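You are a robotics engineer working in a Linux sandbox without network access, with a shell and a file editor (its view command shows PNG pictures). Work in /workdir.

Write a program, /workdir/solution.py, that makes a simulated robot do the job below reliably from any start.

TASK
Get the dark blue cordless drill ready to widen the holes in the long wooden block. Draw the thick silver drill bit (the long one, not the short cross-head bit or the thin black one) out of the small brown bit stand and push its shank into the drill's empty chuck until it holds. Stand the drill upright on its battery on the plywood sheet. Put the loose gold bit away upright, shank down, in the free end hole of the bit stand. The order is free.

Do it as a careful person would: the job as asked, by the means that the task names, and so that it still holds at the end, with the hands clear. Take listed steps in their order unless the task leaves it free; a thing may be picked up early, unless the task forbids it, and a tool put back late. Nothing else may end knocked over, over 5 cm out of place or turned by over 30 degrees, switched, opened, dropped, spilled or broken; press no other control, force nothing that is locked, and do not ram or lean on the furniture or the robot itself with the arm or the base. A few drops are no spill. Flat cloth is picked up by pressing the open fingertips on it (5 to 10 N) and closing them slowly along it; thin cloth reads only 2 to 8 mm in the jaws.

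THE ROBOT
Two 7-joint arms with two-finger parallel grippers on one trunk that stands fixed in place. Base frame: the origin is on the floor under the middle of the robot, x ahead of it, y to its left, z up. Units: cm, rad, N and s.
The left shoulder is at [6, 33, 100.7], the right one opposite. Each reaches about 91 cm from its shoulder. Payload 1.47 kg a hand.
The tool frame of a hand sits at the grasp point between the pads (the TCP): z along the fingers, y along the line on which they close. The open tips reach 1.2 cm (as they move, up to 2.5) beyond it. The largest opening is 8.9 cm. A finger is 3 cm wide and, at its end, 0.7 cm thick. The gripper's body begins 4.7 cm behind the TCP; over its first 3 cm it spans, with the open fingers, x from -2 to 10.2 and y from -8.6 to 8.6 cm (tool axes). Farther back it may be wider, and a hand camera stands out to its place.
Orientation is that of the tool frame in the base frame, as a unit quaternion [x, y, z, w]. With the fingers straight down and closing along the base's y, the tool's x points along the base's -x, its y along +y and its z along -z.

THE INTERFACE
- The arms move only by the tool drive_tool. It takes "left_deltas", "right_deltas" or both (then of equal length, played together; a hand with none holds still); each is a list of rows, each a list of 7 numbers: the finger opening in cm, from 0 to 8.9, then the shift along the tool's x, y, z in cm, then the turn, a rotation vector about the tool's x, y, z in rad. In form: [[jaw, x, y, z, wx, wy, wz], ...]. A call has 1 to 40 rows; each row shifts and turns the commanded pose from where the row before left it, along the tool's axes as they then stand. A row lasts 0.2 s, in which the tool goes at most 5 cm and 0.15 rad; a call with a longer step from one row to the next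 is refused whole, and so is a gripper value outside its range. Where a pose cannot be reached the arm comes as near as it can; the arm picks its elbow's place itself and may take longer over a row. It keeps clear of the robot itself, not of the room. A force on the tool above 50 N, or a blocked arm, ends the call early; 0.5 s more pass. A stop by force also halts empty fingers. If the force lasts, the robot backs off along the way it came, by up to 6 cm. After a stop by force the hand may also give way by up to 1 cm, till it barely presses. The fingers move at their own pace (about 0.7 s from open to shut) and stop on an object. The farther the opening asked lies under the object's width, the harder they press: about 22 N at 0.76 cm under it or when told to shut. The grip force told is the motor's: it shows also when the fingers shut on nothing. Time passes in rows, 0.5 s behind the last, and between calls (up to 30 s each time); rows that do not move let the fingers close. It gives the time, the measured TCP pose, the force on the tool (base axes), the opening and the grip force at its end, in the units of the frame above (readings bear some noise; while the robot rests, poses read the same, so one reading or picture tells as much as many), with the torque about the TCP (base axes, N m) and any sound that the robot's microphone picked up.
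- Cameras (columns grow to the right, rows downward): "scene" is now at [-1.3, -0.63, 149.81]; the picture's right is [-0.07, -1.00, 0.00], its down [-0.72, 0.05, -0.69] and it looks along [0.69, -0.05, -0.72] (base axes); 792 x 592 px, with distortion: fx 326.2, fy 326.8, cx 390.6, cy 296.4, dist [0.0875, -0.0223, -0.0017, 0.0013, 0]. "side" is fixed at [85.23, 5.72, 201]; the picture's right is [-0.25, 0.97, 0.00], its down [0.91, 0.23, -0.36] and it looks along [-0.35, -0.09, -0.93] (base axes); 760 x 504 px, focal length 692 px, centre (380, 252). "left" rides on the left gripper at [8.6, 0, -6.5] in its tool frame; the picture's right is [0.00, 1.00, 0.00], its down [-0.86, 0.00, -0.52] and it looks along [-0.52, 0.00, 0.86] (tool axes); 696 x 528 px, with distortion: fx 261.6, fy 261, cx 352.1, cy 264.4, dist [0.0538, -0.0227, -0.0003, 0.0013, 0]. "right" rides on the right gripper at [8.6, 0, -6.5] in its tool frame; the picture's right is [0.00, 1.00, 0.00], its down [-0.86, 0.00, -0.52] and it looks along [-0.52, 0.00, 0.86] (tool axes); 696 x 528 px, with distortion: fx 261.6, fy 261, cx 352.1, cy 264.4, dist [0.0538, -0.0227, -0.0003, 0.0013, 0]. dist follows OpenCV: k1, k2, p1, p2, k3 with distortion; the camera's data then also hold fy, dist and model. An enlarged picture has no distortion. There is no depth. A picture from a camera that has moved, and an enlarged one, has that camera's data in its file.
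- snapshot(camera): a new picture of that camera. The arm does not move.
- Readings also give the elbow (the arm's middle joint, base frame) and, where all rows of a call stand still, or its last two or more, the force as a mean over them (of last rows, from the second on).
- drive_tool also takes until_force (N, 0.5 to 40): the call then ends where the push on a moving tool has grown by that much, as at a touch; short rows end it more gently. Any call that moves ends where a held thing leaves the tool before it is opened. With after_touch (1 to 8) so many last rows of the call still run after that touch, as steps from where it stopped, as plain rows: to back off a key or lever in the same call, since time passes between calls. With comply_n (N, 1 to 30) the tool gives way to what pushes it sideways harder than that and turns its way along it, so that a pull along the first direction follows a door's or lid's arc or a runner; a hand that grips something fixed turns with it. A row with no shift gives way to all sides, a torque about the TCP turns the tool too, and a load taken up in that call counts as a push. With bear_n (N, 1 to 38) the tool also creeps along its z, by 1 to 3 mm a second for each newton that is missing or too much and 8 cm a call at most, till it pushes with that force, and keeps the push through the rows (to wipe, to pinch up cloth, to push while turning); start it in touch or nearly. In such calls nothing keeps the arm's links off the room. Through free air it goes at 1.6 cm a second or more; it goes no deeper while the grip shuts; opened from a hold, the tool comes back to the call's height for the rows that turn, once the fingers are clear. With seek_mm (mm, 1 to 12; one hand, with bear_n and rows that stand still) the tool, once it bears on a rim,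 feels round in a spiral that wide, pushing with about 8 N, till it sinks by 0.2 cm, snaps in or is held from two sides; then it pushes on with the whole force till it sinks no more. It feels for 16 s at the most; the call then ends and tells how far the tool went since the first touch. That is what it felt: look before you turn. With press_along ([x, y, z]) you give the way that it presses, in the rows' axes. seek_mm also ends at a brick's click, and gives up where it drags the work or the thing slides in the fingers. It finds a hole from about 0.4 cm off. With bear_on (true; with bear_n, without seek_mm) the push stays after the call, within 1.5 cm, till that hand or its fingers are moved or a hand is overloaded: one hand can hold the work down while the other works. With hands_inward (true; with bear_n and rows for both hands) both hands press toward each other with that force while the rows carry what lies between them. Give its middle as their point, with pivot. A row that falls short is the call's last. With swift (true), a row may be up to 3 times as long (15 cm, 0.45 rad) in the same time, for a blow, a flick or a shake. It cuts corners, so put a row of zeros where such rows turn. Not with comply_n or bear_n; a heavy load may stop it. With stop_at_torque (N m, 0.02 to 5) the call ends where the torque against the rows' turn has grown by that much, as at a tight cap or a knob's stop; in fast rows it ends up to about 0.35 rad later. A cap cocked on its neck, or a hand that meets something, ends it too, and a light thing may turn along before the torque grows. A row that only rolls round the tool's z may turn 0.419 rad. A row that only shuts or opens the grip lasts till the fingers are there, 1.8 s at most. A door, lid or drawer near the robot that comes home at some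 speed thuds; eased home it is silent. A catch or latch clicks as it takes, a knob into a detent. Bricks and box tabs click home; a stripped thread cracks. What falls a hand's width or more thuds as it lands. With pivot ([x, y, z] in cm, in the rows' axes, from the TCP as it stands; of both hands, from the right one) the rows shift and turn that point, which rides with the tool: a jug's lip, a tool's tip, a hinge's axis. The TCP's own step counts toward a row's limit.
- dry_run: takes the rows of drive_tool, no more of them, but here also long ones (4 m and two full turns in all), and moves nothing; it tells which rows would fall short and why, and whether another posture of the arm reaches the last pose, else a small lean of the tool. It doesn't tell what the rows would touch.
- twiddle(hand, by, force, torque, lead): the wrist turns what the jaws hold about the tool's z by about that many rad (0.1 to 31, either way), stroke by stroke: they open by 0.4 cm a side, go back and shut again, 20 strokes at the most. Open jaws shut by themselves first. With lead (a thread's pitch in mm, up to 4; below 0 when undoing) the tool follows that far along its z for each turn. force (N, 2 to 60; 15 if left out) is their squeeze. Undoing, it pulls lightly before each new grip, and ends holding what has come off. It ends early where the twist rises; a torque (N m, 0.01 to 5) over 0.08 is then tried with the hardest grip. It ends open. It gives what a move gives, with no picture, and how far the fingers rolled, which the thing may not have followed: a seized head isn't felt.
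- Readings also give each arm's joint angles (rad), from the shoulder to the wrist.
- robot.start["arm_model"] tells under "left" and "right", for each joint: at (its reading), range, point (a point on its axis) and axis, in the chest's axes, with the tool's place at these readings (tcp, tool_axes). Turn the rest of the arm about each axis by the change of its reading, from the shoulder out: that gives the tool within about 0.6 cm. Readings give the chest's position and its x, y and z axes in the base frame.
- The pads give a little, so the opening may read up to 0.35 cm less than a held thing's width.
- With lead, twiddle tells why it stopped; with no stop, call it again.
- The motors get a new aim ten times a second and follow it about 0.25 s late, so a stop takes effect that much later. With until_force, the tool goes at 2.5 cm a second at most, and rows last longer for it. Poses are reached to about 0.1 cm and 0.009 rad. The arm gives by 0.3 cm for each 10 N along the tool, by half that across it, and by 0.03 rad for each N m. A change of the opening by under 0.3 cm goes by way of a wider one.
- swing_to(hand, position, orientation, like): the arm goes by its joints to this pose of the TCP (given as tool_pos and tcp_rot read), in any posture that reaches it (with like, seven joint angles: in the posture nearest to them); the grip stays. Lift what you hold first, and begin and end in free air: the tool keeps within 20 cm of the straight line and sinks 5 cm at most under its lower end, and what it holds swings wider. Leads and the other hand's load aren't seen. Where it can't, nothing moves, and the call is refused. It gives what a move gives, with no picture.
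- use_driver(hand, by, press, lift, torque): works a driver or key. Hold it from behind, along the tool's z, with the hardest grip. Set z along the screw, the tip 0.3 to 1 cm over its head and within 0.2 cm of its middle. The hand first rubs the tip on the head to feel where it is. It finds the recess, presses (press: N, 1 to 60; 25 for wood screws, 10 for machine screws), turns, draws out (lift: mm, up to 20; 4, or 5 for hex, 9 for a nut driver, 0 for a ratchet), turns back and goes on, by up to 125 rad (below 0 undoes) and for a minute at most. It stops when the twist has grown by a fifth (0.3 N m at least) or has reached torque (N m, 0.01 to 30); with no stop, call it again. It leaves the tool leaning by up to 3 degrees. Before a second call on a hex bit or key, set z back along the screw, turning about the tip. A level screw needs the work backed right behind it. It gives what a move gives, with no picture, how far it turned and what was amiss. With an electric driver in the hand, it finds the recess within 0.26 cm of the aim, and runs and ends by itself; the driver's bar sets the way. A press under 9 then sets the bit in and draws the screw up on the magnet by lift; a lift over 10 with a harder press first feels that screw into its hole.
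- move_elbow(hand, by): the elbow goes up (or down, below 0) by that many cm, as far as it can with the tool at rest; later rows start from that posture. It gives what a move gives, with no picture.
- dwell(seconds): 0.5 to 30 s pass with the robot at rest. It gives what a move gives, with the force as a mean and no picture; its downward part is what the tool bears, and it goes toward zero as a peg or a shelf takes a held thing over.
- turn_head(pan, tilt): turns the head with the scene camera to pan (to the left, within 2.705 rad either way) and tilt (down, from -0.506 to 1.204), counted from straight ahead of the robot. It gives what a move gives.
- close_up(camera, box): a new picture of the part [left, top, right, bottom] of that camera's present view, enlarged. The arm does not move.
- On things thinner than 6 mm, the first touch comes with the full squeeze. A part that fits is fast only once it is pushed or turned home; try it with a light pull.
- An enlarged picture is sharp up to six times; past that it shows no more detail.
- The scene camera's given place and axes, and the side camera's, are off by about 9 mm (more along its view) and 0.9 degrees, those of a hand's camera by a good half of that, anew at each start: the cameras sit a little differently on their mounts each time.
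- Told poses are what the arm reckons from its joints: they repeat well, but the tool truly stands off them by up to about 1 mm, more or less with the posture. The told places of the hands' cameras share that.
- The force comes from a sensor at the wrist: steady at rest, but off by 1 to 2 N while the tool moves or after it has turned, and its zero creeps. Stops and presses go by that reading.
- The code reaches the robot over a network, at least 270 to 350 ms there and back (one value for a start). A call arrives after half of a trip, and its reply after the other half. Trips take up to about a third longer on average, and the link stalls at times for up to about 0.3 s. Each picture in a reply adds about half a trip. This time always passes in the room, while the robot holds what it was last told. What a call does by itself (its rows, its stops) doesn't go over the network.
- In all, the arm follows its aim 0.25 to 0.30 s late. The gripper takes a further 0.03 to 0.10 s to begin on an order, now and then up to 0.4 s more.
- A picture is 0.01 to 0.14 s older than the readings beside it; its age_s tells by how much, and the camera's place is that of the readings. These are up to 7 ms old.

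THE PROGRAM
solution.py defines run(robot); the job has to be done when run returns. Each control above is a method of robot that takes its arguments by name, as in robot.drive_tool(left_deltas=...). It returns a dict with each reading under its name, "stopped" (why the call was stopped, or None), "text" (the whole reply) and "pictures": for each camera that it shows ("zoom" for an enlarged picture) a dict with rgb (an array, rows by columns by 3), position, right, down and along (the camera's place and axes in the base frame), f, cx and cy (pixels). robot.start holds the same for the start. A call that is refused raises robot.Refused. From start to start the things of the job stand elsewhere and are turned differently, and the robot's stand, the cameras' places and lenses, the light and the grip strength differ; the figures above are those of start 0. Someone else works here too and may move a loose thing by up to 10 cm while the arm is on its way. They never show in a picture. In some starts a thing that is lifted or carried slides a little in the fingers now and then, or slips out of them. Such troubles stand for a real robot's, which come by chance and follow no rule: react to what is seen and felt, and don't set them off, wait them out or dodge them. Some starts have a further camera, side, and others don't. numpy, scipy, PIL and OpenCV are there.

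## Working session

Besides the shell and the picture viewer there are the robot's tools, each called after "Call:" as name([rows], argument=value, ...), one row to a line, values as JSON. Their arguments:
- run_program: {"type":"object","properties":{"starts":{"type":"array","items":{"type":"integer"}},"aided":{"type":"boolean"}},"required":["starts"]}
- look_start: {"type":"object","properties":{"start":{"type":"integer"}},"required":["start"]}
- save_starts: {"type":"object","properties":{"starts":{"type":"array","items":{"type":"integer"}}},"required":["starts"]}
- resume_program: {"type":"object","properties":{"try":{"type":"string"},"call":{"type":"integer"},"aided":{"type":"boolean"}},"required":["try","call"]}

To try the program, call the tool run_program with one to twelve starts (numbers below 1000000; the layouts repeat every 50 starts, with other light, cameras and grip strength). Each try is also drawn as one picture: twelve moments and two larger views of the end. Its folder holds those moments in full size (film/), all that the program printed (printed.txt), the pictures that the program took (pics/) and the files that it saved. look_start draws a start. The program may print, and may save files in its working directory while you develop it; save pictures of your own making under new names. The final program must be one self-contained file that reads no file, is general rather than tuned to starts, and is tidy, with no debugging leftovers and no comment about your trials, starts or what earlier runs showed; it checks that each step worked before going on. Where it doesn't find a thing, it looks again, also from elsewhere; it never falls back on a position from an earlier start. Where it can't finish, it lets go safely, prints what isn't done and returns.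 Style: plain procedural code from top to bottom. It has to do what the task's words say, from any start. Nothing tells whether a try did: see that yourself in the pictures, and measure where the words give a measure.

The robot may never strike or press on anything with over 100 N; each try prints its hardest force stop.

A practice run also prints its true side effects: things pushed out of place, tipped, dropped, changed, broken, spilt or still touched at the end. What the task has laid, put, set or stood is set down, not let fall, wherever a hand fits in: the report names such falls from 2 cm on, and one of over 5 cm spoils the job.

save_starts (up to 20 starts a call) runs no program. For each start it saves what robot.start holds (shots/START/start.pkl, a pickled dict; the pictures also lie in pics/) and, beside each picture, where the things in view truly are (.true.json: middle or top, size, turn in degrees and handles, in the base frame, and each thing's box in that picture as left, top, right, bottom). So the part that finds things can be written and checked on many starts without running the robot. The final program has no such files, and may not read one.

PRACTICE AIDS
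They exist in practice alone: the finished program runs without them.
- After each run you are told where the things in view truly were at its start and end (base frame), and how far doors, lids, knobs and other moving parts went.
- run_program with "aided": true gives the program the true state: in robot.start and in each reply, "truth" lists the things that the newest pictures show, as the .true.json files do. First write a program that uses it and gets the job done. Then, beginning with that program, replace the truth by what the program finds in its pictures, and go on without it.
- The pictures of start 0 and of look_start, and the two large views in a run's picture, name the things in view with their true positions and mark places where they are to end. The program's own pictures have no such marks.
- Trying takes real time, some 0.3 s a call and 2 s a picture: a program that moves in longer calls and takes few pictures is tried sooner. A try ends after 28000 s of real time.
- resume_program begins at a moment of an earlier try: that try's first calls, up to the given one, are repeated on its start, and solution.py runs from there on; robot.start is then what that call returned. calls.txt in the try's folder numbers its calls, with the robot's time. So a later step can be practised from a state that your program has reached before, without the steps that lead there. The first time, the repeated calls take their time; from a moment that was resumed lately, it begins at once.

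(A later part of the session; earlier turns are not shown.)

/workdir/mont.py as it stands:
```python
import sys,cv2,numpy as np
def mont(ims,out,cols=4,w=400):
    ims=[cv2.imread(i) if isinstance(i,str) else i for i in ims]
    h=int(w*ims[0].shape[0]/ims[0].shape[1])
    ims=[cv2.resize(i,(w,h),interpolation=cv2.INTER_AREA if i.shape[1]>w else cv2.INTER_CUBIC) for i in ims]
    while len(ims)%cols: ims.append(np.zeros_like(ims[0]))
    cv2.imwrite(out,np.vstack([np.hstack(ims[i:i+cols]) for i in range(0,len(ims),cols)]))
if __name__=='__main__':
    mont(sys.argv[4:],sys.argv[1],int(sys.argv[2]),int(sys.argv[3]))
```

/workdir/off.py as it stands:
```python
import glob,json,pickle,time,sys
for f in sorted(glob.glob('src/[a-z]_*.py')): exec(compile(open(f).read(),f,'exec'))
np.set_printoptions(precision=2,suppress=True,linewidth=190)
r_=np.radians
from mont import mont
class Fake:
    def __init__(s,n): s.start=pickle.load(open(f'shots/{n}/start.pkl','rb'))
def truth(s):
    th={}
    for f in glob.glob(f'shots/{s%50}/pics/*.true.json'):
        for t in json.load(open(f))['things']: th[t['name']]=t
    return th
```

Call:
run_program(starts=[224,225,226,227,228,229,230,231,232,233])

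```text
start 224: the program ran to its end; ended at 533 s after 261 calls; force stops 0; side effects: none; picture: runs/065_start224/film.png
truly, at the start (base frame, cm): drill chuck middle [60.0, 31.0, 106.2], turned to -0.0 degrees (shut 0.0, open 360.0); cordless angle drill middle [60.0, 33.1, 94.4], turned -90.0 degrees; plywood sheet top [57.0, -22.0, 76.2], turned 90.0 degrees; gold drill bit middle [49.7, 20.0, 75.3], turned 90.0 degrees; first bit stand hole top [48.9, 14.9, 76.0], turned 166.0 degrees; wooden block middle [50.7, -4.2, 80.6], turned 90.0 degrees; drill direction switch middle [60.5, 33.9, 96.2], slid to 0.5 (shut -0.5, open 0.5); drill trigger middle [60.0, 32.6, 92.9], slid to -0.0 (shut 0.0, open 0.7); bar clamp middle [37.4, 5.5, 68.1], turned 152.0 degrees
truly, at the end (base frame, cm): drill chuck middle [53.5, -20.2, 107.4], turned to -0.3 degrees (shut 0.0, open 360.0); cordless angle drill middle [55.2, -21.4, 95.6], turned 146.0 degrees; plywood sheet top [57.0, -22.0, 76.2], turned 90.0 degrees; gold drill bit middle [48.8, 14.8, 80.7], turned 2.0 degrees; first bit stand hole top [48.9, 14.9, 76.0], turned 166.0 degrees; thick silver drill bit middle [49.9, -17.9, 107.4], turned -124.0 degrees; drill direction switch middle [55.6, -22.2, 97.4], slid to 0.5 (shut -0.5, open 0.5)
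truly, parts that move: drill chuck turns from 0 (shut) to 360 (open) degrees: -0 at the start, -0.3 to -0 on the way, -0.3 at the end; drill direction switch slides from -5 (shut) to 5 (open) mm: 5 at the start, 5 to 5 on the way, 5 at the end; drill trigger slides from 0 (shut) to 7 (open) mm: -0 at the start, -0 to -0 on the way, -0 at the end; zoom key slides from 0 (shut) to 2 (open) mm: -0 at the start, -0 to -0 on the way, -0 at the end; sleep key slides from 0 (shut) to 2 (open) mm: -0 at the start, -0 to -0 on the way, -0 at the end; mute key slides from 0 (shut) to 2 (open) mm: -0 at the start, -0 to -0 on the way, -0 at the end; escape key slides from 0 (shut) to 4 (open) mm: -0 at the start, -0 to -0 on the way, -0 at the end; quieter key slides from 0 (shut) to 2 (open) mm: -0 at the start, -0 to -0 on the way, -0 at the end

start 225: the program ran to its end; ended at 664 s after 304 calls; force stops 0; side effects: none; picture: runs/065_start225/film.png
truly, at the start (base frame, cm): drill chuck middle [65.0, 31.0, 106.2], turned to -0.0 degrees (shut 0.0, open 360.0); cordless angle drill middle [65.0, 33.1, 94.4], turned -90.0 degrees; plywood sheet top [62.0, -22.0, 76.2], turned 90.0 degrees; gold drill bit middle [54.8, 20.0, 75.3], turned 90.0 degrees; first bit stand hole top [59.2, 11.5, 76.0], turned -166.0 degrees
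truly, at the end (base frame, cm): drill chuck middle [50.5, -19.6, 107.4], turned to 0.3 degrees (shut 0.0, open 360.0); cordless angle drill middle [52.1, -21.0, 95.6], turned 138.0 degrees; plywood sheet top [62.0, -22.0, 76.2], turned 90.0 degrees; gold drill bit middle [59.2, 11.5, 80.7], turned 74.0 degrees; first bit stand hole top [59.2, 11.5, 76.0], turned -166.0 degrees; thick silver drill bit middle [47.3, -16.7, 107.4], turned 48.0 degrees; drill direction switch middle [52.3, -21.9, 97.4], slid to 0.5 (shut -0.5, open 0.5); drill trigger middle [51.7, -20.7, 94.1], slid to -0.0 (shut 0.0, open 0.7)
truly, parts that move: drill chuck turns from 0 (shut) to 360 (open) degrees: -0 at the start, -0 to 0.4 on the way, 0.3 at the end; drill direction switch slides from -5 (shut) to 5 (open) mm: 5 at the start, 5 to 5 on the way, 5 at the end; drill trigger slides from 0 (shut) to 7 (open) mm: -0 at the start, -0 to -0 on the way, -0 at the end; sleep key slides from 0 (shut) to 2 (open) mm: -0 at the start, -0 to -0 on the way, -0 at the end; mute key slides from 0 (shut) to 2 (open) mm: -0 at the start, -0 to -0 on the way, -0 at the end; zoom key slides from 0 (shut) to 2 (open) mm: -0 at the start, -0 to -0 on the way, -0 at the end; escape key slides from 0 (shut) to 4 (open) mm: -0 at the start, -0 to -0 on the way, -0 at the end; sliding clamp jaw slides from 0 (shut) to 135 (open) mm: 41.7 at the start, 41.7 to 41.7 on the way, 41.7 at the end
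Trouble in putting the gold bit away: the gold bit did not come up with the fingers
Trouble in putting the gold bit away: the fingers missed the gold bit

start 226: the program ran to its end; ended at 581 s after 265 calls; force stops 0; side effects: none; picture: runs/065_start226/film.png
truly, at the start (base frame, cm): drill chuck middle [65.0, 21.0, 106.2], turned to -0.0 degrees (shut 0.0, open 360.0); cordless angle drill middle [65.0, 23.1, 94.4], turned -90.0 degrees; plywood sheet top [62.0, -32.0, 76.2], turned 90.0 degrees; gold drill bit middle [54.8, 10.0, 75.3], turned 90.0 degrees; first bit stand hole top [68.7, 2.5, 76.0], turned 11.0 degrees; bar clamp middle [42.4, -4.5, 68.1], turned 152.0 degrees; wooden block middle [55.6, -14.2, 80.6], turned 90.0 degrees
truly, at the end (base frame, cm): drill chuck middle [53.4, -29.5, 107.4], turned to 2.4 degrees (shut 0.0, open 360.0); cordless angle drill middle [55.0, -30.7, 95.6], turned 142.0 degrees; plywood sheet top [62.0, -32.0, 76.2], turned 90.0 degrees; gold drill bit middle [68.6, 2.3, 80.7], turned -17.0 degrees; first bit stand hole top [68.7, 2.4, 76.0], turned 10.0 degrees; thick silver drill bit middle [50.0, -26.8, 107.4], turned 52.0 degrees; drill direction switch middle [55.3, -31.6, 97.4], slid to 0.5 (shut -0.5, open 0.5); drill trigger middle [54.7, -30.5, 94.1], slid to -0.0 (shut 0.0, open 0.7)
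truly, parts that move: drill chuck turns from 0 (shut) to 360 (open) degrees: -0 at the start, -0 to 3.8 on the way, 2.4 at the end; drill direction switch slides from -5 (shut) to 5 (open) mm: 5 at the start, 5 to 5 on the way, 5 at the end; drill trigger slides from 0 (shut) to 7 (open) mm: -0 at the start, -0 to -0 on the way, -0 at the end; sleep key slides from 0 (shut) to 2 (open) mm: -0 at the start, -0 to -0 on the way, -0 at the end; mute key slides from 0 (shut) to 2 (open) mm: -0 at the start, -0 to -0 on the way, -0 at the end; quieter key slides from 0 (shut) to 2 (open) mm: -0 at the start, -0 to -0 on the way, -0 at the end; louder key slides from 0 (shut) to 2 (open) mm: -0 at the start, -0 to -0 on the way, -0 at the end; zoom key slides from 0 (shut) to 2 (open) mm: -0 at the start, -0 to -0 on the way, -0 at the end
Trouble in putting the gold bit away: the fingers missed the gold bit

start 227: the program ran to its end; ended at 801 s after 368 calls; force stops 0; side effects: none; picture: runs/065_start227/film.png
truly, at the start (base frame, cm): drill chuck middle [65.0, 26.1, 106.2], turned to -0.0 degrees (shut 0.0, open 360.0); cordless angle drill middle [65.0, 28.1, 94.4], turned -90.0 degrees; plywood sheet top [62.0, -27.0, 76.2], turned 90.0 degrees; gold drill bit middle [54.7, 15.0, 75.3], turned 90.0 degrees; first bit stand hole top [55.4, 10.4, 76.0], turned -179.0 degrees; drill direction switch middle [65.5, 28.9, 96.2], slid to 0.5 (shut -0.5, open 0.5)
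truly, at the end (base frame, cm): drill chuck middle [54.2, -24.8, 107.4], turned to -1.8 degrees (shut 0.0, open 360.0); cordless angle drill middle [55.8, -26.1, 95.6], turned 139.0 degrees; plywood sheet top [62.0, -27.0, 76.2], turned 90.0 degrees; gold drill bit middle [55.4, 10.4, 80.7], turned -119.0 degrees; first bit stand hole top [55.4, 10.4, 76.0], turned -179.0 degrees; thick silver drill bit middle [51.0, -22.0, 107.4], turned 49.0 degrees; drill direction switch middle [56.0, -27.0, 97.4], slid to 0.5 (shut -0.5, open 0.5); drill trigger middle [55.4, -25.9, 94.1], slid to -0.0 (shut 0.0, open 0.7)
truly, parts that move: drill chuck turns from 0 (shut) to 360 (open) degrees: -0 at the start, -1.8 to -0 on the way, -1.8 at the end; drill direction switch slides from -5 (shut) to 5 (open) mm: 5 at the start, 5 to 5 on the way, 5 at the end; drill trigger slides from 0 (shut) to 7 (open) mm: -0 at the start, -0 to -0 on the way, -0 at the end; sleep key slides from 0 (shut) to 2 (open) mm: -0 at the start, -0 to -0 on the way, -0 at the end; mute key slides from 0 (shut) to 2 (open) mm: -0 at the start, -0 to -0 on the way, -0 at the end; zoom key slides from 0 (shut) to 2 (open) mm: -0 at the start, -0 to -0 on the way, -0 at the end; escape key slides from 0 (shut) to 4 (open) mm: -0 at the start, -0 to -0 on the way, -0 at the end; quieter key slides from 0 (shut) to 2 (open) mm: -0 at the start, -0 to -0 on the way, -0 at the end
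Trouble in putting the gold bit away: the gold bit did not come up with the fingers
Trouble in putting the gold bit away: the gold bit did not come up with the fingers

start 228: the program ran to its end; ended at 546 s after 279 calls; force stops 0; side effects: none; picture: runs/065_start228/film.png
truly, at the start (base frame, cm): drill chuck middle [70.0, 21.0, 106.2], turned to -0.0 degrees (shut 0.0, open 360.0); cordless angle drill middle [70.0, 23.1, 94.4], turned -90.0 degrees; plywood sheet top [67.0, -32.0, 76.2], turned 90.0 degrees; gold drill bit middle [59.8, 10.0, 75.3], turned 90.0 degrees; first bit stand hole top [59.5, 26.4, 76.0], turned 102.0 degrees; bar clamp middle [47.4, -4.5, 68.1], turned 152.0 degrees; wooden block middle [60.6, -14.2, 80.6], turned 90.0 degrees
truly, at the end (base frame, cm): drill chuck middle [53.1, -30.0, 107.4], turned to -0.3 degrees (shut 0.0, open 360.0); cordless angle drill middle [54.8, -31.2, 95.6], turned 144.0 degrees; plywood sheet top [67.0, -32.0, 76.2], turned 90.0 degrees; gold drill bit middle [59.4, 26.4, 80.7], turned -16.0 degrees; first bit stand hole top [59.5, 26.4, 76.0], turned 102.0 degrees; thick silver drill bit middle [49.6, -27.5, 107.4], turned -126.0 degrees; drill direction switch middle [55.1, -32.1, 97.4], slid to 0.5 (shut -0.5, open 0.5); drill trigger middle [54.4, -31.0, 94.1], slid to -0.0 (shut 0.0, open 0.7)
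truly, parts that move: drill chuck turns from 0 (shut) to 360 (open) degrees: -0 at the start, -0.3 to -0 on the way, -0.3 at the end; drill direction switch slides from -5 (shut) to 5 (open) mm: 5 at the start, 5 to 5 on the way, 5 at the end; drill trigger slides from 0 (shut) to 7 (open) mm: -0 at the start, -0 to -0 on the way, -0 at the end; sleep key slides from 0 (shut) to 2 (open) mm: -0 at the start, -0 to -0 on the way, -0 at the end; mute key slides from 0 (shut) to 2 (open) mm: -0 at the start, -0 to -0 on the way, -0 at the end; zoom key slides from 0 (shut) to 2 (open) mm: -0 at the start, -0 to -0 on the way, -0 at the end; escape key slides from 0 (shut) to 4 (open) mm: -0 at the start, -0 to -0 on the way, -0 at the end; quieter key slides from 0 (shut) to 2 (open) mm: -0 at the start, -0 to -0 on the way, -0 at the end

start 229: the program ran to its end; ended at 154 s after 101 calls; force stops 0; side effects: none; picture: runs/065_start229/film.png
truly, at the start (base frame, cm): drill chuck middle [65.0, 21.1, 106.2], turned to -0.0 degrees (shut 0.0, open 360.0); cordless angle drill middle [65.0, 23.1, 94.4], turned -90.0 degrees; plywood sheet top [62.0, -32.0, 76.2], turned 90.0 degrees; gold drill bit middle [54.7, 10.0, 75.3], turned 90.0 degrees; first bit stand hole top [50.1, 14.7, 76.0], turned -99.0 degrees; drill direction switch middle [65.5, 23.9, 96.2], slid to 0.5 (shut -0.5, open 0.5)
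truly, at the end (base frame, cm): drill chuck middle [65.0, 21.1, 106.2], turned to -0.0 degrees (shut 0.0, open 360.0); cordless angle drill middle [65.0, 23.1, 94.4], turned -90.0 degrees; plywood sheet top [62.0, -32.0, 76.2], turned 90.0 degrees; gold drill bit middle [54.7, 10.0, 75.3], turned 90.0 degrees; first bit stand hole top [50.1, 14.7, 76.0], turned -99.0 degrees; drill direction switch middle [65.5, 23.9, 96.2], slid to 0.5 (shut -0.5, open 0.5); drill trigger middle [65.0, 22.6, 92.9], slid to -0.0 (shut 0.0, open 0.7); thick silver drill bit middle [51.3, 21.6, 80.7], turned -99.0 degrees; cross-head driver bit middle [51.9, 25.1, 79.5], turned -99.0 degrees; two amp-hour battery pack middle [65.0, 22.8, 78.6], turned -90.0 degrees; thin black drill bit middle [50.7, 18.2, 80.7], turned -99.0 degrees; bit stand middle [51.0, 19.9, 76.7], turned -9.0 degrees
truly, parts that move: drill chuck turns from 0 (shut) to 360 (open) degrees: -0 at the start, -0 to -0 on the way, -0 at the end; drill direction switch slides from -5 (shut) to 5 (open) mm: 5 at the start, 5 to 5 on the way, 5 at the end; drill trigger slides from 0 (shut) to 7 (open) mm: -0 at the start, -0 to -0 on the way, -0 at the end; sleep key slides from 0 (shut) to 2 (open) mm: -0 at the start, -0 to -0 on the way, -0 at the end; mute key slides from 0 (shut) to 2 (open) mm: -0 at the start, -0 to -0 on the way, -0 at the end; quieter key slides from 0 (shut) to 2 (open) mm: -0 at the start, -0 to -0 on the way, -0 at the end; louder key slides from 0 (shut) to 2 (open) mm: -0 at the start, -0 to -0 on the way, -0 at the end
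Trouble in finding the things on the desk: the wooden block is not in sight
Trouble in finding the things on the desk: the wooden block is not in sight
Trouble in finding the things on the desk: the wooden block is not in sight
Not done: finding the things on the desk
Not done: standing the drill on the plywood, fitting the silver bit and putting the gold bit away

start 230: the program ran to its end; ended at 639 s after 300 calls; force stops 0; side effects: none; picture: runs/065_start230/film.png
truly, at the start (base frame, cm): drill chuck middle [60.0, 21.0, 106.2], turned to -0.0 degrees (shut 0.0, open 360.0); cordless angle drill middle [60.0, 23.1, 94.4], turned -90.0 degrees; plywood sheet top [57.0, -32.0, 76.2], turned 90.0 degrees; gold drill bit middle [49.8, 10.0, 75.3], turned 90.0 degrees; first bit stand hole top [48.3, 26.7, 76.0], turned 104.0 degrees; drill direction switch middle [60.5, 23.9, 96.2], slid to 0.5 (shut -0.5, open 0.5)
truly, at the end (base frame, cm): drill chuck middle [53.0, -29.2, 107.4], turned to -1.1 degrees (shut 0.0, open 360.0); cordless angle drill middle [54.6, -30.5, 95.6], turned 139.0 degrees; plywood sheet top [57.0, -32.0, 76.2], turned 90.0 degrees; gold drill bit middle [48.3, 26.7, 80.7], turned -52.0 degrees; first bit stand hole top [48.3, 26.7, 76.0], turned 104.0 degrees; thick silver drill bit middle [49.8, -26.4, 107.4], turned 49.0 degrees; drill direction switch middle [54.9, -31.4, 97.4], slid to 0.5 (shut -0.5, open 0.5); drill trigger middle [54.2, -30.2, 94.1], slid to -0.0 (shut 0.0, open 0.7)
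truly, parts that move: drill chuck turns from 0 (shut) to 360 (open) degrees: -0 at the start, -1.7 to -0 on the way, -1.1 at the end; drill direction switch slides from -5 (shut) to 5 (open) mm: 5 at the start, 5 to 5 on the way, 5 at the end; drill trigger slides from 0 (shut) to 7 (open) mm: -0 at the start, -0 to -0 on the way, -0 at the end; sleep key slides from 0 (shut) to 2 (open) mm: -0 at the start, -0 to -0 on the way, -0 at the end; mute key slides from 0 (shut) to 2 (open) mm: -0 at the start, -0 to -0 on the way, -0 at the end; quieter key slides from 0 (shut) to 2 (open) mm: -0 at the start, -0 to -0 on the way, -0 at the end; louder key slides from 0 (shut) to 2 (open) mm: -0 at the start, -0 to -0 on the way, -0 at the end; escape key slides from 0 (shut) to 4 (open) mm: -0 at the start, -0 to -0 on the way, -0 at the end
Trouble in putting the gold bit away: the fingers missed the gold bit

start 231: the program ran to its end; ended at 481 s after 231 calls; force stops 0; side effects: none; picture: runs/065_start231/film.png
truly, at the start (base frame, cm): drill chuck middle [65.0, 21.1, 106.2], turned to -0.0 degrees (shut 0.0, open 360.0); cordless angle drill middle [65.0, 23.1, 94.4], turned -90.0 degrees; plywood sheet top [62.0, -32.0, 76.2], turned 90.0 degrees; gold drill bit middle [54.7, 10.0, 75.3], turned 90.0 degrees; first bit stand hole top [67.9, 4.4, 76.0], turned 8.0 degrees; bar clamp middle [42.4, -4.5, 68.1], turned 152.0 degrees; wooden block middle [55.7, -14.2, 80.6], turned 90.0 degrees; cross-head driver bit middle [57.5, 2.9, 79.5], turned 8.0 degrees
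truly, at the end (base frame, cm): drill chuck middle [53.1, -30.0, 107.4], turned to -0.5 degrees (shut 0.0, open 360.0); cordless angle drill middle [54.6, -31.3, 95.6], turned 138.0 degrees; plywood sheet top [62.0, -32.0, 76.2], turned 90.0 degrees; gold drill bit middle [68.0, 4.3, 80.7], turned 16.0 degrees; first bit stand hole top [67.9, 4.4, 76.0], turned 8.0 degrees; thick silver drill bit middle [49.9, -27.1, 107.4], turned -132.0 degrees; drill direction switch middle [54.8, -32.2, 97.4], slid to 0.5 (shut -0.5, open 0.5); drill trigger middle [54.3, -31.0, 94.1], slid to -0.0 (shut 0.0, open 0.7)
truly, parts that move: drill chuck turns from 0 (shut) to 360 (open) degrees: -0 at the start, -0.5 to 0.3 on the way, -0.5 at the end; drill direction switch slides from -5 (shut) to 5 (open) mm: 5 at the start, 5 to 5 on the way, 5 at the end; drill trigger slides from 0 (shut) to 7 (open) mm: -0 at the start, -0 to -0 on the way, -0 at the end; sleep key slides from 0 (shut) to 2 (open) mm: -0 at the start, -0 to -0 on the way, -0 at the end; quieter key slides from 0 (shut) to 2 (open) mm: -0 at the start, -0 to -0 on the way, -0 at the end; louder key slides from 0 (shut) to 2 (open) mm: -0 at the start, -0 to -0 on the way, -0 at the end; mute key slides from 0 (shut) to 2 (open) mm: -0 at the start, -0 to -0 on the way, -0 at the end; zoom key slides from 0 (shut) to 2 (open) mm: -0 at the start, -0 to -0 on the way, -0 at the end

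start 232: the program ran to its end; ended at 473 s after 229 calls; force stops 0; side effects: none; picture: runs/065_start232/film.png
truly, at the start (base frame, cm): drill chuck middle [60.0, 21.0, 106.2], turned to -0.0 degrees (shut 0.0, open 360.0); cordless angle drill middle [60.0, 23.1, 94.4], turned -90.0 degrees; plywood sheet top [57.0, -32.0, 76.2], turned 90.0 degrees; gold drill bit middle [49.7, 10.0, 75.3], turned 90.0 degrees; first bit stand hole top [49.8, 23.1, 76.0], turned 52.0 degrees
truly, at the end (base frame, cm): drill chuck middle [53.3, -29.4, 107.4], turned to 0.9 degrees (shut 0.0, open 360.0); cordless angle drill middle [54.8, -30.7, 95.6], turned 139.0 degrees; plywood sheet top [57.0, -32.0, 76.2], turned 90.0 degrees; gold drill bit middle [49.6, 23.1, 80.7], turned -11.0 degrees; first bit stand hole top [49.7, 23.1, 76.0], turned 52.0 degrees; thick silver drill bit middle [50.0, -26.5, 107.4], turned 49.0 degrees; drill direction switch middle [55.1, -31.6, 97.4], slid to 0.5 (shut -0.5, open 0.5); drill trigger middle [54.5, -30.4, 94.1], slid to -0.0 (shut 0.0, open 0.7)
truly, parts that move: drill chuck turns from 0 (shut) to 360 (open) degrees: -0 at the start, -0 to 0.9 on the way, 0.9 at the end; drill direction switch slides from -5 (shut) to 5 (open) mm: 5 at the start, 5 to 5 on the way, 5 at the end; drill trigger slides from 0 (shut) to 7 (open) mm: -0 at the start, -0 to -0 on the way, -0 at the end; sleep key slides from 0 (shut) to 2 (open) mm: -0 at the start, -0 to -0 on the way, -0 at the end; mute key slides from 0 (shut) to 2 (open) mm: -0 at the start, -0 to -0 on the way, -0 at the end; quieter key slides from 0 (shut) to 2 (open) mm: -0 at the start, -0 to -0 on the way, -0 at the end; louder key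 slides from 0 (shut) to 2 (open) mm: -0 at the start, -0 to -0 on the way, -0 at the end; escape key slides from 0 (shut) to 4 (open) mm: -0 at the start, -0 to -0 on the way, -0 at the end

start 233: the program ran to its end; ended at 725 s after 354 calls; force stops 0; side effects: none; picture: runs/065_start233/film.png
truly, at the start (base frame, cm): drill chuck middle [60.0, 26.0, 106.2], turned to -0.0 degrees (shut 0.0, open 360.0); cordless angle drill middle [60.0, 28.1, 94.4], turned -90.0 degrees; plywood sheet top [57.0, -27.0, 76.2], turned 90.0 degrees; gold drill bit middle [49.7, 15.0, 75.3], turned 90.0 degrees; first bit stand hole top [62.8, 7.8, 76.0], turned -90.0 degrees; wooden block middle [50.7, -9.2, 80.6], turned 90.0 degrees; bar clamp middle [37.4, 0.5, 68.1], turned 152.0 degrees; drill direction switch middle [60.5, 28.9, 96.2], slid to 0.5 (shut -0.5, open 0.5); drill trigger middle [60.0, 27.6, 92.9], slid to -0.0 (shut 0.0, open 0.7)
truly, at the end (base frame, cm): drill chuck middle [49.9, -23.9, 107.4], turned to -4.9 degrees (shut 0.0, open 360.0); cordless angle drill middle [51.4, -25.2, 95.6], turned 139.0 degrees; plywood sheet top [57.0, -27.0, 76.2], turned 90.0 degrees; gold drill bit middle [63.0, 7.2, 80.7], turned 72.0 degrees; first bit stand hole top [63.1, 7.2, 76.0], turned -88.0 degrees; thick silver drill bit middle [46.6, -21.0, 107.4], turned -131.0 degrees; drill direction switch middle [51.7, -26.1, 97.4], slid to 0.5 (shut -0.5, open 0.5); drill trigger middle [51.1, -24.9, 94.1], slid to -0.0 (shut 0.0, open 0.7)
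truly, parts that move: drill chuck turns from 0 (shut) to 360 (open) degrees: -0 at the start, -5.9 to -0 on the way, -4.9 at the end; drill direction switch slides from -5 (shut) to 5 (open) mm: 5 at the start, 5 to 5 on the way, 5 at the end; drill trigger slides from 0 (shut) to 7 (open) mm: -0 at the start, -0 to -0 on the way, -0 at the end; sleep key slides from 0 (shut) to 2 (open) mm: -0 at the start, -0 to -0 on the way, -0 at the end; mute key slides from 0 (shut) to 2 (open) mm: -0 at the start, -0 to -0 on the way, -0 at the end; quieter key slides from 0 (shut) to 2 (open) mm: -0 at the start, -0 to -0 on the way, -0 at the end; escape key slides from 0 (shut) to 4 (open) mm: -0 at the start, -0 to -0 on the way, -0 at the end; louder key slides from 0 (shut) to 2 (open) mm: -0 at the start, -0 to -0 on the way, -0 at the end
Trouble in putting the gold bit away: the fingers missed the gold bit
Trouble in putting the gold bit away: the gold bit did not come up with the fingers
```

```bash
cd /workdir && cp solution.py fallback5.py && ls runs | tail -15 && cat t35.py && cat runs/065*229/printed.txt && ls runs/065*229/pics
```

```text
062_start222
062_start223
062_start271
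063_start218
064_start223
065_start224
065_start225
065_start226
065_start227
065_start228
065_start229
065_start230
065_start231
065_start232
065_start233
exec(open('off.py').read())
import os
def load(w,path,opening=8.9):
    camera='scene' if 'scene' in path else 'left'
    j=json.load(open(path+'.json')); rgb=cv2.imread(path+'.png')[...,::-1].copy()
    if j['position'][0]<3 and j['position'][2]>145 and abs(j['position'][1])<3: camera='scene'
    lens = np.array([[j['f'], 0, j['cx'] - 0.5], [0, j.get('fy', j['f']), j['cy'] - 0.5], [0, 0, 1]])
    axes = Rotation.from_matrix(np.column_stack([j['right'], j['down'], j['along']])).as_matrix()
    pl=np.array(j['position']); tool=axes@EYE_AXES.T; b=hand_balls(opening); b[:,:3]=pl-tool@EYE+b[:,:3]@tool.T
    p={'camera':camera,'rgb':rgb,'told':(pl,axes),'lens':lens,'dist':np.array(j.get('dist',np.zeros(5)),float),'balls':b if camera=='left' else np.array([[0,0,-100,1.]]),'pose':(pl-tool@EYE,tool)}
    return remount(p,w['mount'][camera])
def world_of(run):
    f=f'runs/{run}/world.pkl'
    if os.path.exists(f): return pickle.load(open(f,'rb'))
    w={'mount':{c:np.zeros(6) for c in('left','scene')},'desk':75.,'boxes':{},'decoys':[]}
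    names=[n[:-4] for n in sorted(glob.glob(f'runs/{run}/pics/0[0-5]?_*.png')) if '000_' not in n and 'zoom' not in n]
    ps=[load(w,n) for n in names]; calibrate(w,ps)
    w['grey']={'left': desk_tint(w, ps[:-1]), 'scene': desk_tint(w, ps[-1:])}; find_fixtures(w,ps)
    pickle.dump(w,open(f,'wb')); return w
if __name__=='__main__':
    w=world_of('061_start221'); P='runs/061_start221/pics/'
    near,yaw=find_loose_bit(w,[load(w,P+f'{n}_zoom',1.6) for n in(189,192,196)],'silver'); print(near,yaw)
    ims=[]
    for n in (199,276):
        p=load(w,P+f'{n}_zoom',1.6)
        points, yaws = sheet_of_points(near, (8, 8), 0.06), yaw + np.radians(np.r_[-6:7:1.5, 174:187:1.5])
        m,y,s=fit_bit(w,[p],points,'silver',yaws); print(m,y,s,toward_shank(p,m,y))
        ims+= [np.uint8(np.nan_to_num(colours(p,points)))[...,::-1]]+[cv2.cvtColor(np.uint8(255*np.nan_to_num(x)),cv2.COLOR_GRAY2BGR) for x in bit_maps(w,[p],points,'silver')[0]]
    mont(ims,'v/m.png',6,250)
Trouble in finding the things on the desk: the wooden block is not in sight
Trouble in finding the things on the desk: the wooden block is not in sight
Trouble in finding the things on the desk: the wooden block is not in sight
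Not done: finding the things on the desk
Not done: standing the drill on the plywood, fitting the silver bit and putting the gold bit away
000_left.json
000_left.png
000_right.json
000_right.png
000_scene.json
000_scene.png
000_side.json
000_side.png
007_left.json
007_left.png
012_left.json
012_left.png
017_left.json
017_left.png
022_left.json
022_left.png
027_left.json
027_left.png
032_left.json
032_left.png
037_left.json
037_left.png
042_left.json
042_left.png
043_scene.json
043_scene.png
052_left.json
052_left.png
057_left.json
057_left.png
062_left.json
062_left.png
067_left.json
067_left.png
072_left.json
072_left.png
076_left.json
076_left.png
081_left.json
081_left.png
082_scene.json
082_scene.png
091_left.json
091_left.png
095_left.json
095_left.png
100_left.json
100_left.png
105_left.json
105_left.png
110_left.json
110_left.png
113_left.json
113_left.png
118_left.json
118_left.png
122_left.json
122_left.png
124_scene.json
124_scene.png
```

```bash
cd /workdir && cat src/e_find*
```

```text
# ---------------------------------------------------------------- finding things

def ramp(value, zero, one):
    return np.clip((value - zero) / (one - zero), 0, 1)


def tint(rgb):
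    """Lightness, redness and yellowness as logarithms."""
    red, green, blue = np.moveaxis(np.log(rgb + 8), -1, 0)
    return np.stack([(red + green + blue) / 3, red - green, green - blue], -1)


def desk_tint(world, pictures):
    """The grey of the desk as one camera sees it; all colours are judged against it."""
    points = sheet_of_points(np.array([65, 15, world['desk']]), (25, 45), 0.5)
    seen = np.vstack([tint(colours(picture, points, True)).reshape(-1, 3) for picture in pictures])
    seen = seen[seen[:, 0] > np.nanpercentile(seen[:, 0], 90) - 0.5]
    return np.median(seen[seen[:, 2] < np.percentile(seen[:, 2], 15) + 0.06], 0)


def shade(world, picture, points, kind, unhidden=True):
    """How much each point looks like a kind of surface, from 0 to 1."""
    light, red, yellow = np.moveaxis(tint(colours(picture, points, unhidden)) - world['grey'][picture['camera']], -1, 0)
    return {'dark': ramp(light, -0.4, -0.9),
            'black': ramp(light, -0.9, -1.4),
            'red': ramp(red, 0.5, 0.8),
            'desk': ramp(abs(yellow), 0.2, 0.1) * ramp(light, -0.7, -0.4),
            'pale wood': ramp(yellow, 0.05, 0.11) * ramp(light, -0.6, -0.35),
            'brown': ramp(red, 0.09, 0.15) * ramp(light, -1.0, -0.7),
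            'orange': ramp(red, 0.12, 0.25) * ramp(yellow, 0.3, 0.55) * ramp(light, -1.4, -1.0),
            'gold': ramp(red, 0.03, 0.1) * ramp(yellow, 0.22, 0.38),
            'silver': ramp(abs(yellow), 0.25, 0.15) * ramp(light, -1.3, -0.9),
            'violet': ramp(yellow, -0.25, -0.36)}[kind]


def agreed(world, pictures, points, kind, power=2):
    """The shade of points over all pictures that show them; only what truly lies at the points agrees."""
    shades = np.array([shade(world, picture, points, kind) for picture in pictures])
    return (np.nansum(shades, 0) / np.maximum(np.isfinite(shades).sum(0), np.sqrt(len(pictures)))) ** power


def patch(u, v, half_length, half_width, rim=0):
    """Weights that average over a rectangle, less the average over a rim round it."""
    step = np.hypot(u[0, 1] - u[0, 0], v[0, 1] - v[0, 0])
    beyond = np.maximum(abs(u) - half_length, abs(v) - half_width)
    inner = ramp(beyond, step / 2, -step / 2)
    outer = ramp(beyond - rim, step / 2, -step / 2) - inner
    return inner / inner.sum() - outer / max(outer.sum(), 1e-9)


def hoop(u, v, radius, width):
    """Weights that average along a circle."""
    weights = np.exp(-0.5 * ((np.hypot(u, v) - radius) / width) ** 2)
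    return weights / weights.sum()


def best_fit(points, layers, size, yaws):
    """Place, yaw and score of the best fit of a pattern; a layer is a map and a function that gives its weights."""
    step = np.linalg.norm(points[0, 1] - points[0, 0])
    near = sheet_of_points(np.zeros(3), (size, size), step)
    best = (None, None, -np.inf)
    for yaw in yaws:
        u, v = near @ heading(yaw), near @ heading(yaw + np.pi / 2)
        score = sum(cv2.filter2D(np.float32(layer), -1, weights(u, v), borderType=cv2.BORDER_CONSTANT)
                    for layer, weights in layers)
        if score.max() > best[2]:
            best = (points.reshape(-1, 3)[score.argmax()], yaw, score.max())
    return best


def work_area(world, height, step):
    return sheet_of_points(np.array([62, 0, world['desk'] + height]), (38, 66), step)


def find_fixtures(world, pictures):
    """Note the wooden block and the clamp as obstacles, and the spots with room to set the drill or a bit down."""
    points = work_area(world, BLOCK_HEIGHT, 0.4)
    holes = (agreed(world, pictures, points, 'dark'),
             lambda u, v: hoop(abs(u) - BLOCK_HOLE, v, 0, 0.4) - hoop(abs(u) - BLOCK_HOLE, v, 1.8, 0.4))
    wood = (agreed(world, pictures, points, 'pale wood'), lambda u, v: patch(u, v, 17, 4))
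    top, yaw, score = best_fit(points, [holes, wood], 18, np.radians(np.arange(0, 180, 3)))
    print('block', top, np.degrees(yaw), score)
    if score < 1.15:
        raise Trouble('the wooden block is not in sight')
    world['boxes']['block'] = (top, np.array([19.6, 5.7]), yaw)
    points = work_area(world, 6, 0.4)
    clamp = (agreed(world, pictures, points, 'violet'), lambda u, v: patch(u, v, 5, 1))
    top, yaw, score = best_fit(points, [clamp], 6, np.radians(np.arange(0, 180, 10)))
    print('clamp', top, np.degrees(yaw), score)
    if score > 0.1:
        world['boxes']['clamp'] = (top + 3 * UP, np.array([9, 2.5]), yaw)
    points = work_area(world, PLYWOOD_THICK, 1)
    sheet = np.uint8(ndimage.binary_opening(agreed(world, pictures, points, 'pale wood') > 0.3, iterations=8))
    sheet = cv2.fillConvexPoly(sheet, cv2.convexHull(cv2.findNonZero(sheet)), 1) if sheet.any() else sheet
    well_inside = ndimage.distance_transform_edt(np.pad(sheet, 1))[1:-1, 1:-1] > 23
    roomy = well_inside & (room_gap(world, points[..., None, :] + 7 * UP, np.zeros(1)) > 9.9)
    print('ply', roomy.sum(), points[roomy].min(0), points[roomy].max(0))
    if not roomy.any():
        raise Trouble('the plywood sheet is not in sight')
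    world['spots'], world['plywood'] = points[roomy], KDTree(points[sheet > 0, :2])
    points = work_area(world, 0, 1)
    open_desk = ndimage.binary_erosion(agreed(world, pictures, points, 'desk') > 0.4, iterations=9)
    bare = np.vstack([points[open_desk], world['spots']])
    world['bare'] = bare[bare[:, 0] < max(62, bare[:, 0].min() + 3)]


def surface_under(world, points):
    """The height of the desk, the plywood, the block or the bit stand under points."""
    height = world['desk'] + PLYWOOD_THICK * (world['plywood'].query(points[..., :2])[0] < 0.8)
    for top, half, yaw in (world['boxes'][name] for name in ('block', 'stand') if name in world['boxes']):
        height = np.where((abs((points - top) @ turn(UP, yaw))[..., :2] < half).all(-1), top[2], height)
    return height


def find_ring(world, pictures, near, doubt):
    """The exact middle of the drill's orange ring, or None."""
    points = sheet_of_points(near, (doubt + 4, doubt + 4), 0.04)
    orange = np.nansum([shade(world, picture, points, 'orange', False) for picture in pictures], 0) / len(pictures)
    place, _, score = best_fit(points, [(orange, lambda u, v: hoop(u, v, RING_RADIUS, 0.1) - hoop(u, v, 3.4, 0.2))], 4, [0.0])
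    print('ring', place, score)
    return place if score > 0.035 and np.linalg.norm(place - near) < doubt else None


def find_drill(world, pictures):
    """The middle of the upright drill's orange ring and the yaw of its chuck, or None."""
    fits = []
    for base in (0, PLYWOOD_THICK):
        points = work_area(world, base + RING_HEIGHT, 0.4)
        ring = (agreed(world, pictures, points, 'orange', 1),
                lambda u, v: 2 * (hoop(u, v, RING_RADIUS, 0.25) - hoop(u, v, 4, 0.4)))
        body = (agreed(world, pictures, points - 3 * UP, 'dark'), lambda u, v: patch(u, v, 1.5, 1.5) / 2)
        handle = (agreed(world, pictures, points - 16 * UP, 'dark'), lambda u, v: patch(u, v, 1, 1) / 2)
        battery = (agreed(world, pictures, points - 22.6 * UP, 'dark'), lambda u, v: patch(u - 2, v, 6, 3.5, 1))
        chuck = (agreed(world, pictures, points + CHUCK_RISE * UP, 'dark'), lambda u, v: patch(u - 4.2, v, 1.6, 1.3, 1) / 2)
        ground = (1 - agreed(world, pictures, points - RING_HEIGHT * UP, 'dark'), lambda u, v: hoop(u - 2, v, 10.5, 0.7))
        fits.append(best_fit(points, [ring, body, handle, battery, chuck, ground], 14, np.radians(np.arange(0, 360, 4))))
    place, yaw, score = max(fits, key=lambda fit: fit[2])
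    print('drill', place, np.degrees(yaw), score)
    ring = find_ring(world, pictures, np.r_[place[:2], surface_under(world, place) + RING_HEIGHT], 2)
    return (ring, yaw) if score > 2.2 and ring is not None else None


def fit_stand(world, pictures, points, yaws):
    """The middle of the stand's top among level points at its height and the yaw of its row of holes, or None."""
    top = (agreed(world, pictures, points, 'brown'), lambda u, v: patch(u, v, 7, 3, 1.2))
    place, yaw, score = best_fit(points, [top], 9.5, yaws)
    print('stand', place, np.degrees(yaw), score)
    return (place, yaw) if score > 0.45 else None


def find_stand(world, pictures):
    return fit_stand(world, pictures, work_area(world, STAND_HEIGHT, 0.4), np.radians(np.arange(0, 180, 6)))


def stand_has_moved(world, picture):
    """Whether the desk shows where the stand's top should be."""
    middle, yaw = world['stand']
    top = sheet_of_points(middle, (6.6, 2.6), 0.2, heading(yaw), heading(yaw + np.pi / 2))
    print('stand moved?', np.mean(shade(world, picture, top, 'desk') > 0.5), np.mean(np.isnan(shade(world, picture, top, 'desk'))))
    return np.mean(shade(world, picture, top, 'desk') > 0.5) > 0.15


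def read_stand(world, pictures, middle, yaw):
    """For each slot, how much it looks empty, like the thin black bit and like the red-banded cross-head bit."""
    side, above = pictures[0], pictures[-1]
    looks = []
    for along in SLOTS:
        hole = middle + along * heading(yaw)
        column = sheet_of_points(hole + 3.5 * UP, (0.6, 3), 0.05, heading(yaw), UP)
        empty = shade(world, above, sheet_of_points(hole, (0.25, 0.25), 0.05), 'black', False)
        black, red = (np.nan_to_num(shade(world, side, column, kind, False)) for kind in ('black', 'red'))
        looks.append([np.nan_to_num(empty).mean(), black.max(1).mean(), 8 * red.mean()])
    print('slots', np.array(looks).T)
    return np.array(looks)


def gold_stands_in(world, picture, hole, yaw):
    """Whether golden flutes rise over a hole of the stand."""
    flutes = sheet_of_points(hole + 3.8 * UP, (0.7, 2.8), 0.05, heading(yaw), UP)
    print('gold in', np.nan_to_num(shade(world, picture, flutes, 'gold', False)).max(1).mean())
    return np.nan_to_num(shade(world, picture, flutes, 'gold', False)).max(1).mean() > 0.8


def find_hole(picture, points, radius):
    """The middle of a round dark opening in a sheet of points, or None."""
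    step = np.linalg.norm(points[0, 1] - points[0, 0])
    light = cv2.GaussianBlur(np.log(np.nan_to_num(colours(picture, points).mean(2)) + 2), None, 0.025 / step)
    ways = heading(np.radians(np.arange(0, 360, 15)))[:, :2] / step
    outside, inside = (np.array([ndimage.shift(light, (radius + side) * way, order=1, mode='nearest') for way in ways])
                       for side in (0.05, -0.05))
    score = np.sqrt(np.maximum(outside - inside, 0)).mean(0)
    print('hole', score.max(), points.reshape(-1, 3)[score.argmax()])
    return points.reshape(-1, 3)[score.argmax()] if score.max() > 0.7 else None


def locate_hole(pictures, points, radius):
    """Where the lines of sight to an opening cross, or None if they do not."""
    seen = [(find_hole(picture, points, radius), picture['place']) for picture in pictures]
    seen = np.array([(point, unit(point - eye)) for point, eye in seen if point is not None])
    if len(seen) < 2:
        return None
    across = np.eye(3) - seen[:, 1, :, None] * seen[:, 1, None]
    place = np.linalg.lstsq(across.sum(0), apply(across, seen[:, 0]).sum(0), rcond=None)[0]
    print('hole', place, np.linalg.norm(apply(across, place - seen[:, 0]), axis=1))
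    return place if np.linalg.norm(apply(across, place - seen[:, 0]), axis=1).max() < 0.15 else None


def bit_maps(world, pictures, points, kind):
    """For each picture, how much level points stand out like a gold or silver bit's body, and like its flutes."""
    step = np.linalg.norm((points[0, 1] - points[0, 0])[:2])
    maps = []
    for picture in pictures:
        rgb, metal = np.nan_to_num(colours(picture, points)), shade(world, picture, points, kind)
        excess = tint(rgb) - tint(np.float32(cv2.medianBlur(np.uint8(rgb), 2 * int(1.5 / step) + 1)))
        odd = np.where(np.isnan(metal), np.nan, ramp(np.linalg.norm(excess * [1, 2, 2], axis=-1), 0.05, 0.25))
        if kind == 'gold':
            maps.append([odd, metal * ramp(excess[..., 2], 0.03, 0.18)])
        else:
            maps.append([odd * metal, metal * ramp(cv2.cornerMinEigenVal(excess[..., 0], int(0.8 / step)), 0, 0.002)])
    return np.array(maps)


def whole_bit(u, v):
    """Weights for a lying bit with nothing beside it or beyond its ends."""
    return patch(u, v, 4.7, 0.3) - patch(u, abs(v) - 1, 4.7, 0.25) / 2 - patch(abs(u) - 5.6, v, 0.5, 0.3) / 2


def shank_end(u, v, half):
    """Weights for a shank of this half width that ends at the origin."""
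    return patch(u + 2, v, 2, half) - patch(u + 1.5, abs(v) - half - 0.37, 1.5, 0.33) - patch(u - 0.6, v, 0.6, half) / 3


def fit_bit(world, pictures, points, kind, yaws, possible=True):
    """The middle of a level gold or silver bit among the possible points at its height, its yaw and a score."""
    maps = bit_maps(world, pictures, points, kind)
    body, flutes = possible * np.nansum(maps, 0) / np.maximum(np.isfinite(maps).sum(0), len(pictures) / 2) / 2
    return best_fit(points, [(body, whole_bit), (flutes, lambda u, v: patch(u + 1.5, v, 3.2, 0.3, 0.6))], 6.5, yaws)


def fit_standing_bit(world, pictures, feet, possible):
    """The foot of an upright gold bit among the possible points of a surface, None for its yaw, and a score."""
    column = np.mean([bit_maps(world, pictures, feet + height * UP, 'gold')[:, 1] for height in (3.8, 4.8, 5.8, 6.8, 8.4)], 0)
    score = 1.4 * possible * cv2.blur((np.nansum(np.sqrt(column), 0) / np.maximum(np.isfinite(column).sum(0), 2.3)) ** 2, (3, 3))
    print('standing', feet.reshape(-1, 3)[score.argmax()], score.max())
    return feet.reshape(-1, 3)[score.argmax()], None, score.max()


def find_loose_bit(world, pictures, kind):
    """The middle and yaw of a lying bit, or the foot of a standing one with None for its yaw; None if there is neither."""
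    ground = sheet_of_points(np.array([62, 10, 0]), (30, 65), 0.18)
    surface, fits = surface_under(world, ground), []
    for height in np.unique(surface):
        beyond = 0.18 * ndimage.distance_transform_edt(surface != height)
        part = ndimage.find_objects(np.uint8(beyond < 7))[0]
        points, possible = ground[part] + height * UP, beyond[part] < 4
        for decoy in world['decoys']:
            possible &= np.linalg.norm(points - decoy, axis=-1) > 3
        fits.append(fit_bit(world, pictures, points + 0.35 * UP, kind, np.radians(np.arange(0, 360, 5)), possible))
        if kind == 'gold':
            free = (beyond[part] == 0) & (room_gap(world, points[..., None, :] + 3 * UP, np.ones(1), [0, 'stand']) > 0)
            fits.append(fit_standing_bit(world, pictures, points, possible & free))
    place, yaw, score = max(fits, key=lambda fit: fit[2])
    if score > 0.42:
        return place, yaw
    world['decoys'] = []
    return None


def toward_shank(picture, middle, yaw):
    """The direction from a lying bit's middle to its smooth end, or None if neither end shows flutes."""
    ways = (heading(yaw), -heading(yaw))
    ends = [tint(colours(picture, sheet_of_points(middle + 3.2 * way, (1, 0.2), 0.05, way, np.cross(UP, way)))) for way in ways]
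    ripples = [np.nan_to_num(end.std(1), nan=1).mean() for end in ends]
    print('ends', np.array(ripples))
    return ways[np.argmin(ripples)] if max(ripples) > 0.05 else None


def find_held_bit(pictures, poses, end, way):
    """The shank's end and direction (tool axes) of the bit in the fingers, from what differs between two pictures."""
    sight = unit(poses[0][0] - pictures[0]['place']) @ poses[0][1]
    if abs(sight[1]) < 0.25 or np.isnan(colours(pictures[-1], (poses[-1][0] + poses[-1][1] @ end)[None, None], True)).any():
        print('held bit hidden')
        return None
    flat = sheet_of_points(np.array([end[0], end[2], 0]), (7, 7), 0.04)
    changes = []
    for place, tool in poses:
        first, second = (tint(cv2.blur(colours(picture, place + flat[..., [0, 2, 1]] @ tool.T), (3, 3))) for picture in pictures)
        changes.append(ramp(np.linalg.norm((first - second) * [1, 2, 2], axis=-1), 0.05, 0.12))
    moving = np.nan_to_num(np.min(changes, 0)) * ((abs(flat[..., 0]) > 1.6) | (flat[..., 1] > FINGER_END))
    broadside = np.linalg.norm(np.cross(sight, way))
    half, rim = 0.33 * broadside / abs(sight[1]), 0.33 * abs(sight @ way) / broadside
    yaws = yaw_of(way[[0, 2]]) + np.radians(np.arange(-45, 46))
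    place, yaw, score = best_fit(flat, [(moving, lambda u, v: shank_end(u, v, half))], 4.4, yaws)
    way = heading(yaw)[[0, 2, 1]]
    print('held', place[[0, 2, 1]] - rim * way, np.degrees(yaw), score, sight)
    return (place[[0, 2, 1]] - rim * way, way) if score > 0.6 else None
```

```bash
cd /workdir && P=runs/065_start229/pics; python3 mont.py v/m.png 3 600 $P/007_left.png $P/012_left.png $P/017_left.png $P/022_left.png $P/027_left.png $P/032_left.png $P/037_left.png $P/042_left.png $P/043_scene.png; cat off.py; cat src/d_cal*
```

```text
import glob,json,pickle,time,sys
for f in sorted(glob.glob('src/[a-z]_*.py')): exec(compile(open(f).read(),f,'exec'))
np.set_printoptions(precision=2,suppress=True,linewidth=190)
r_=np.radians
from mont import mont
class Fake:
    def __init__(s,n): s.start=pickle.load(open(f'shots/{n}/start.pkl','rb'))
def truth(s):
    th={}
    for f in glob.glob(f'shots/{s%50}/pics/*.true.json'):
        for t in json.load(open(f))['things']: th[t['name']]=t
    return th

# ---------------------------------------------------------------- camera mounts

def landmarks(picture, height):
    """Lines of sight and descriptors of features, found in the picture as it would look from above."""
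    points = sheet_of_points(np.array([60, 5, height]), (45, 75), 0.15)
    grey = colours(picture, points, True).mean(2)
    usable = cv2.erode(np.isfinite(grey).astype(np.uint8), np.ones((15, 15)))
    grey = np.log(np.nan_to_num(grey, nan=100) + 30)
    grey = np.clip(128 + 400 * (grey - cv2.GaussianBlur(grey, None, 15)), 0, 255).astype(np.uint8)
    spots, looks = cv2.SIFT_create(2500).detectAndCompute(grey, usable)
    places = points[0, 0] + 0.15 * np.array([(spot.pt[0] - 0.25, spot.pt[1] - 0.25, 0) for spot in spots])
    return unit(places - picture['place']) @ picture['axes'], looks


def meeting(first, first_sights, second, second_sights):
    """Where pairs of lines of sight meet, and by what angle they miss each other."""
    a, b, base = first_sights @ first['axes'].T, second_sights @ second['axes'].T, second['place'] - first['place']
    normal = np.cross(a, b)
    size = np.linalg.norm(normal, axis=1)
    far_a, far_b = (np.sum(np.cross(base, v) * normal, 1) / size ** 2 for v in (b, a))
    return first['place'] + a * far_a[:, None], normal @ base / size / np.hypot(far_a, far_b)


def calibrate(world, pictures):
    """Find how the cameras sit on their mounts, and the desk's height, from features seen in several pictures."""
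    marks = [landmarks(picture, world['desk'] + PLYWOOD_THICK) for picture in pictures]
    pairs = []
    for i, j in itertools.combinations(range(len(pictures)), 2):
        found = cv2.BFMatcher().knnMatch(marks[i][1], marks[j][1], k=2)
        found = np.array([(m.queryIdx, m.trainIdx) for m, n in found if m.distance < 0.75 * n.distance], int).reshape(-1, 2)
        a, b = marks[i][0][found[:, 0]], marks[j][0][found[:, 1]]
        points, miss = meeting(pictures[i], a, pictures[j], b)
        sound = (abs(miss) < 0.05) & (points[:, 2] > -20) & (points[:, 2] < 110)
        pairs.append((pictures[i], a[sound], pictures[j], b[sound]))

    def misses(errors):
        world['mount'].update(left=errors[:6], scene=errors[6:])
        for picture in pictures:
            remount(picture, world['mount'][picture['camera']])
        return np.concatenate([meeting(*pair)[1] for pair in pairs])

    errors = np.zeros(12)
    for slack in (0.01, 0.003, 0.001):
        errors = least_squares(misses, errors, loss='cauchy', f_scale=slack, x_scale=np.tile([1, 1, 1, 0.02, 0.02, 0.02], 2)).x
    heights = np.concatenate([meeting(*pair)[0][:, 2] for pair in pairs])[abs(misses(errors)) < 0.002]
    common = max(np.arange(60, 90, 0.1), key=lambda level: np.sum(abs(heights - level) < 0.3))
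    world['desk'] = np.median(heights[abs(heights - common) < 0.4]) - PLYWOOD_THICK
```

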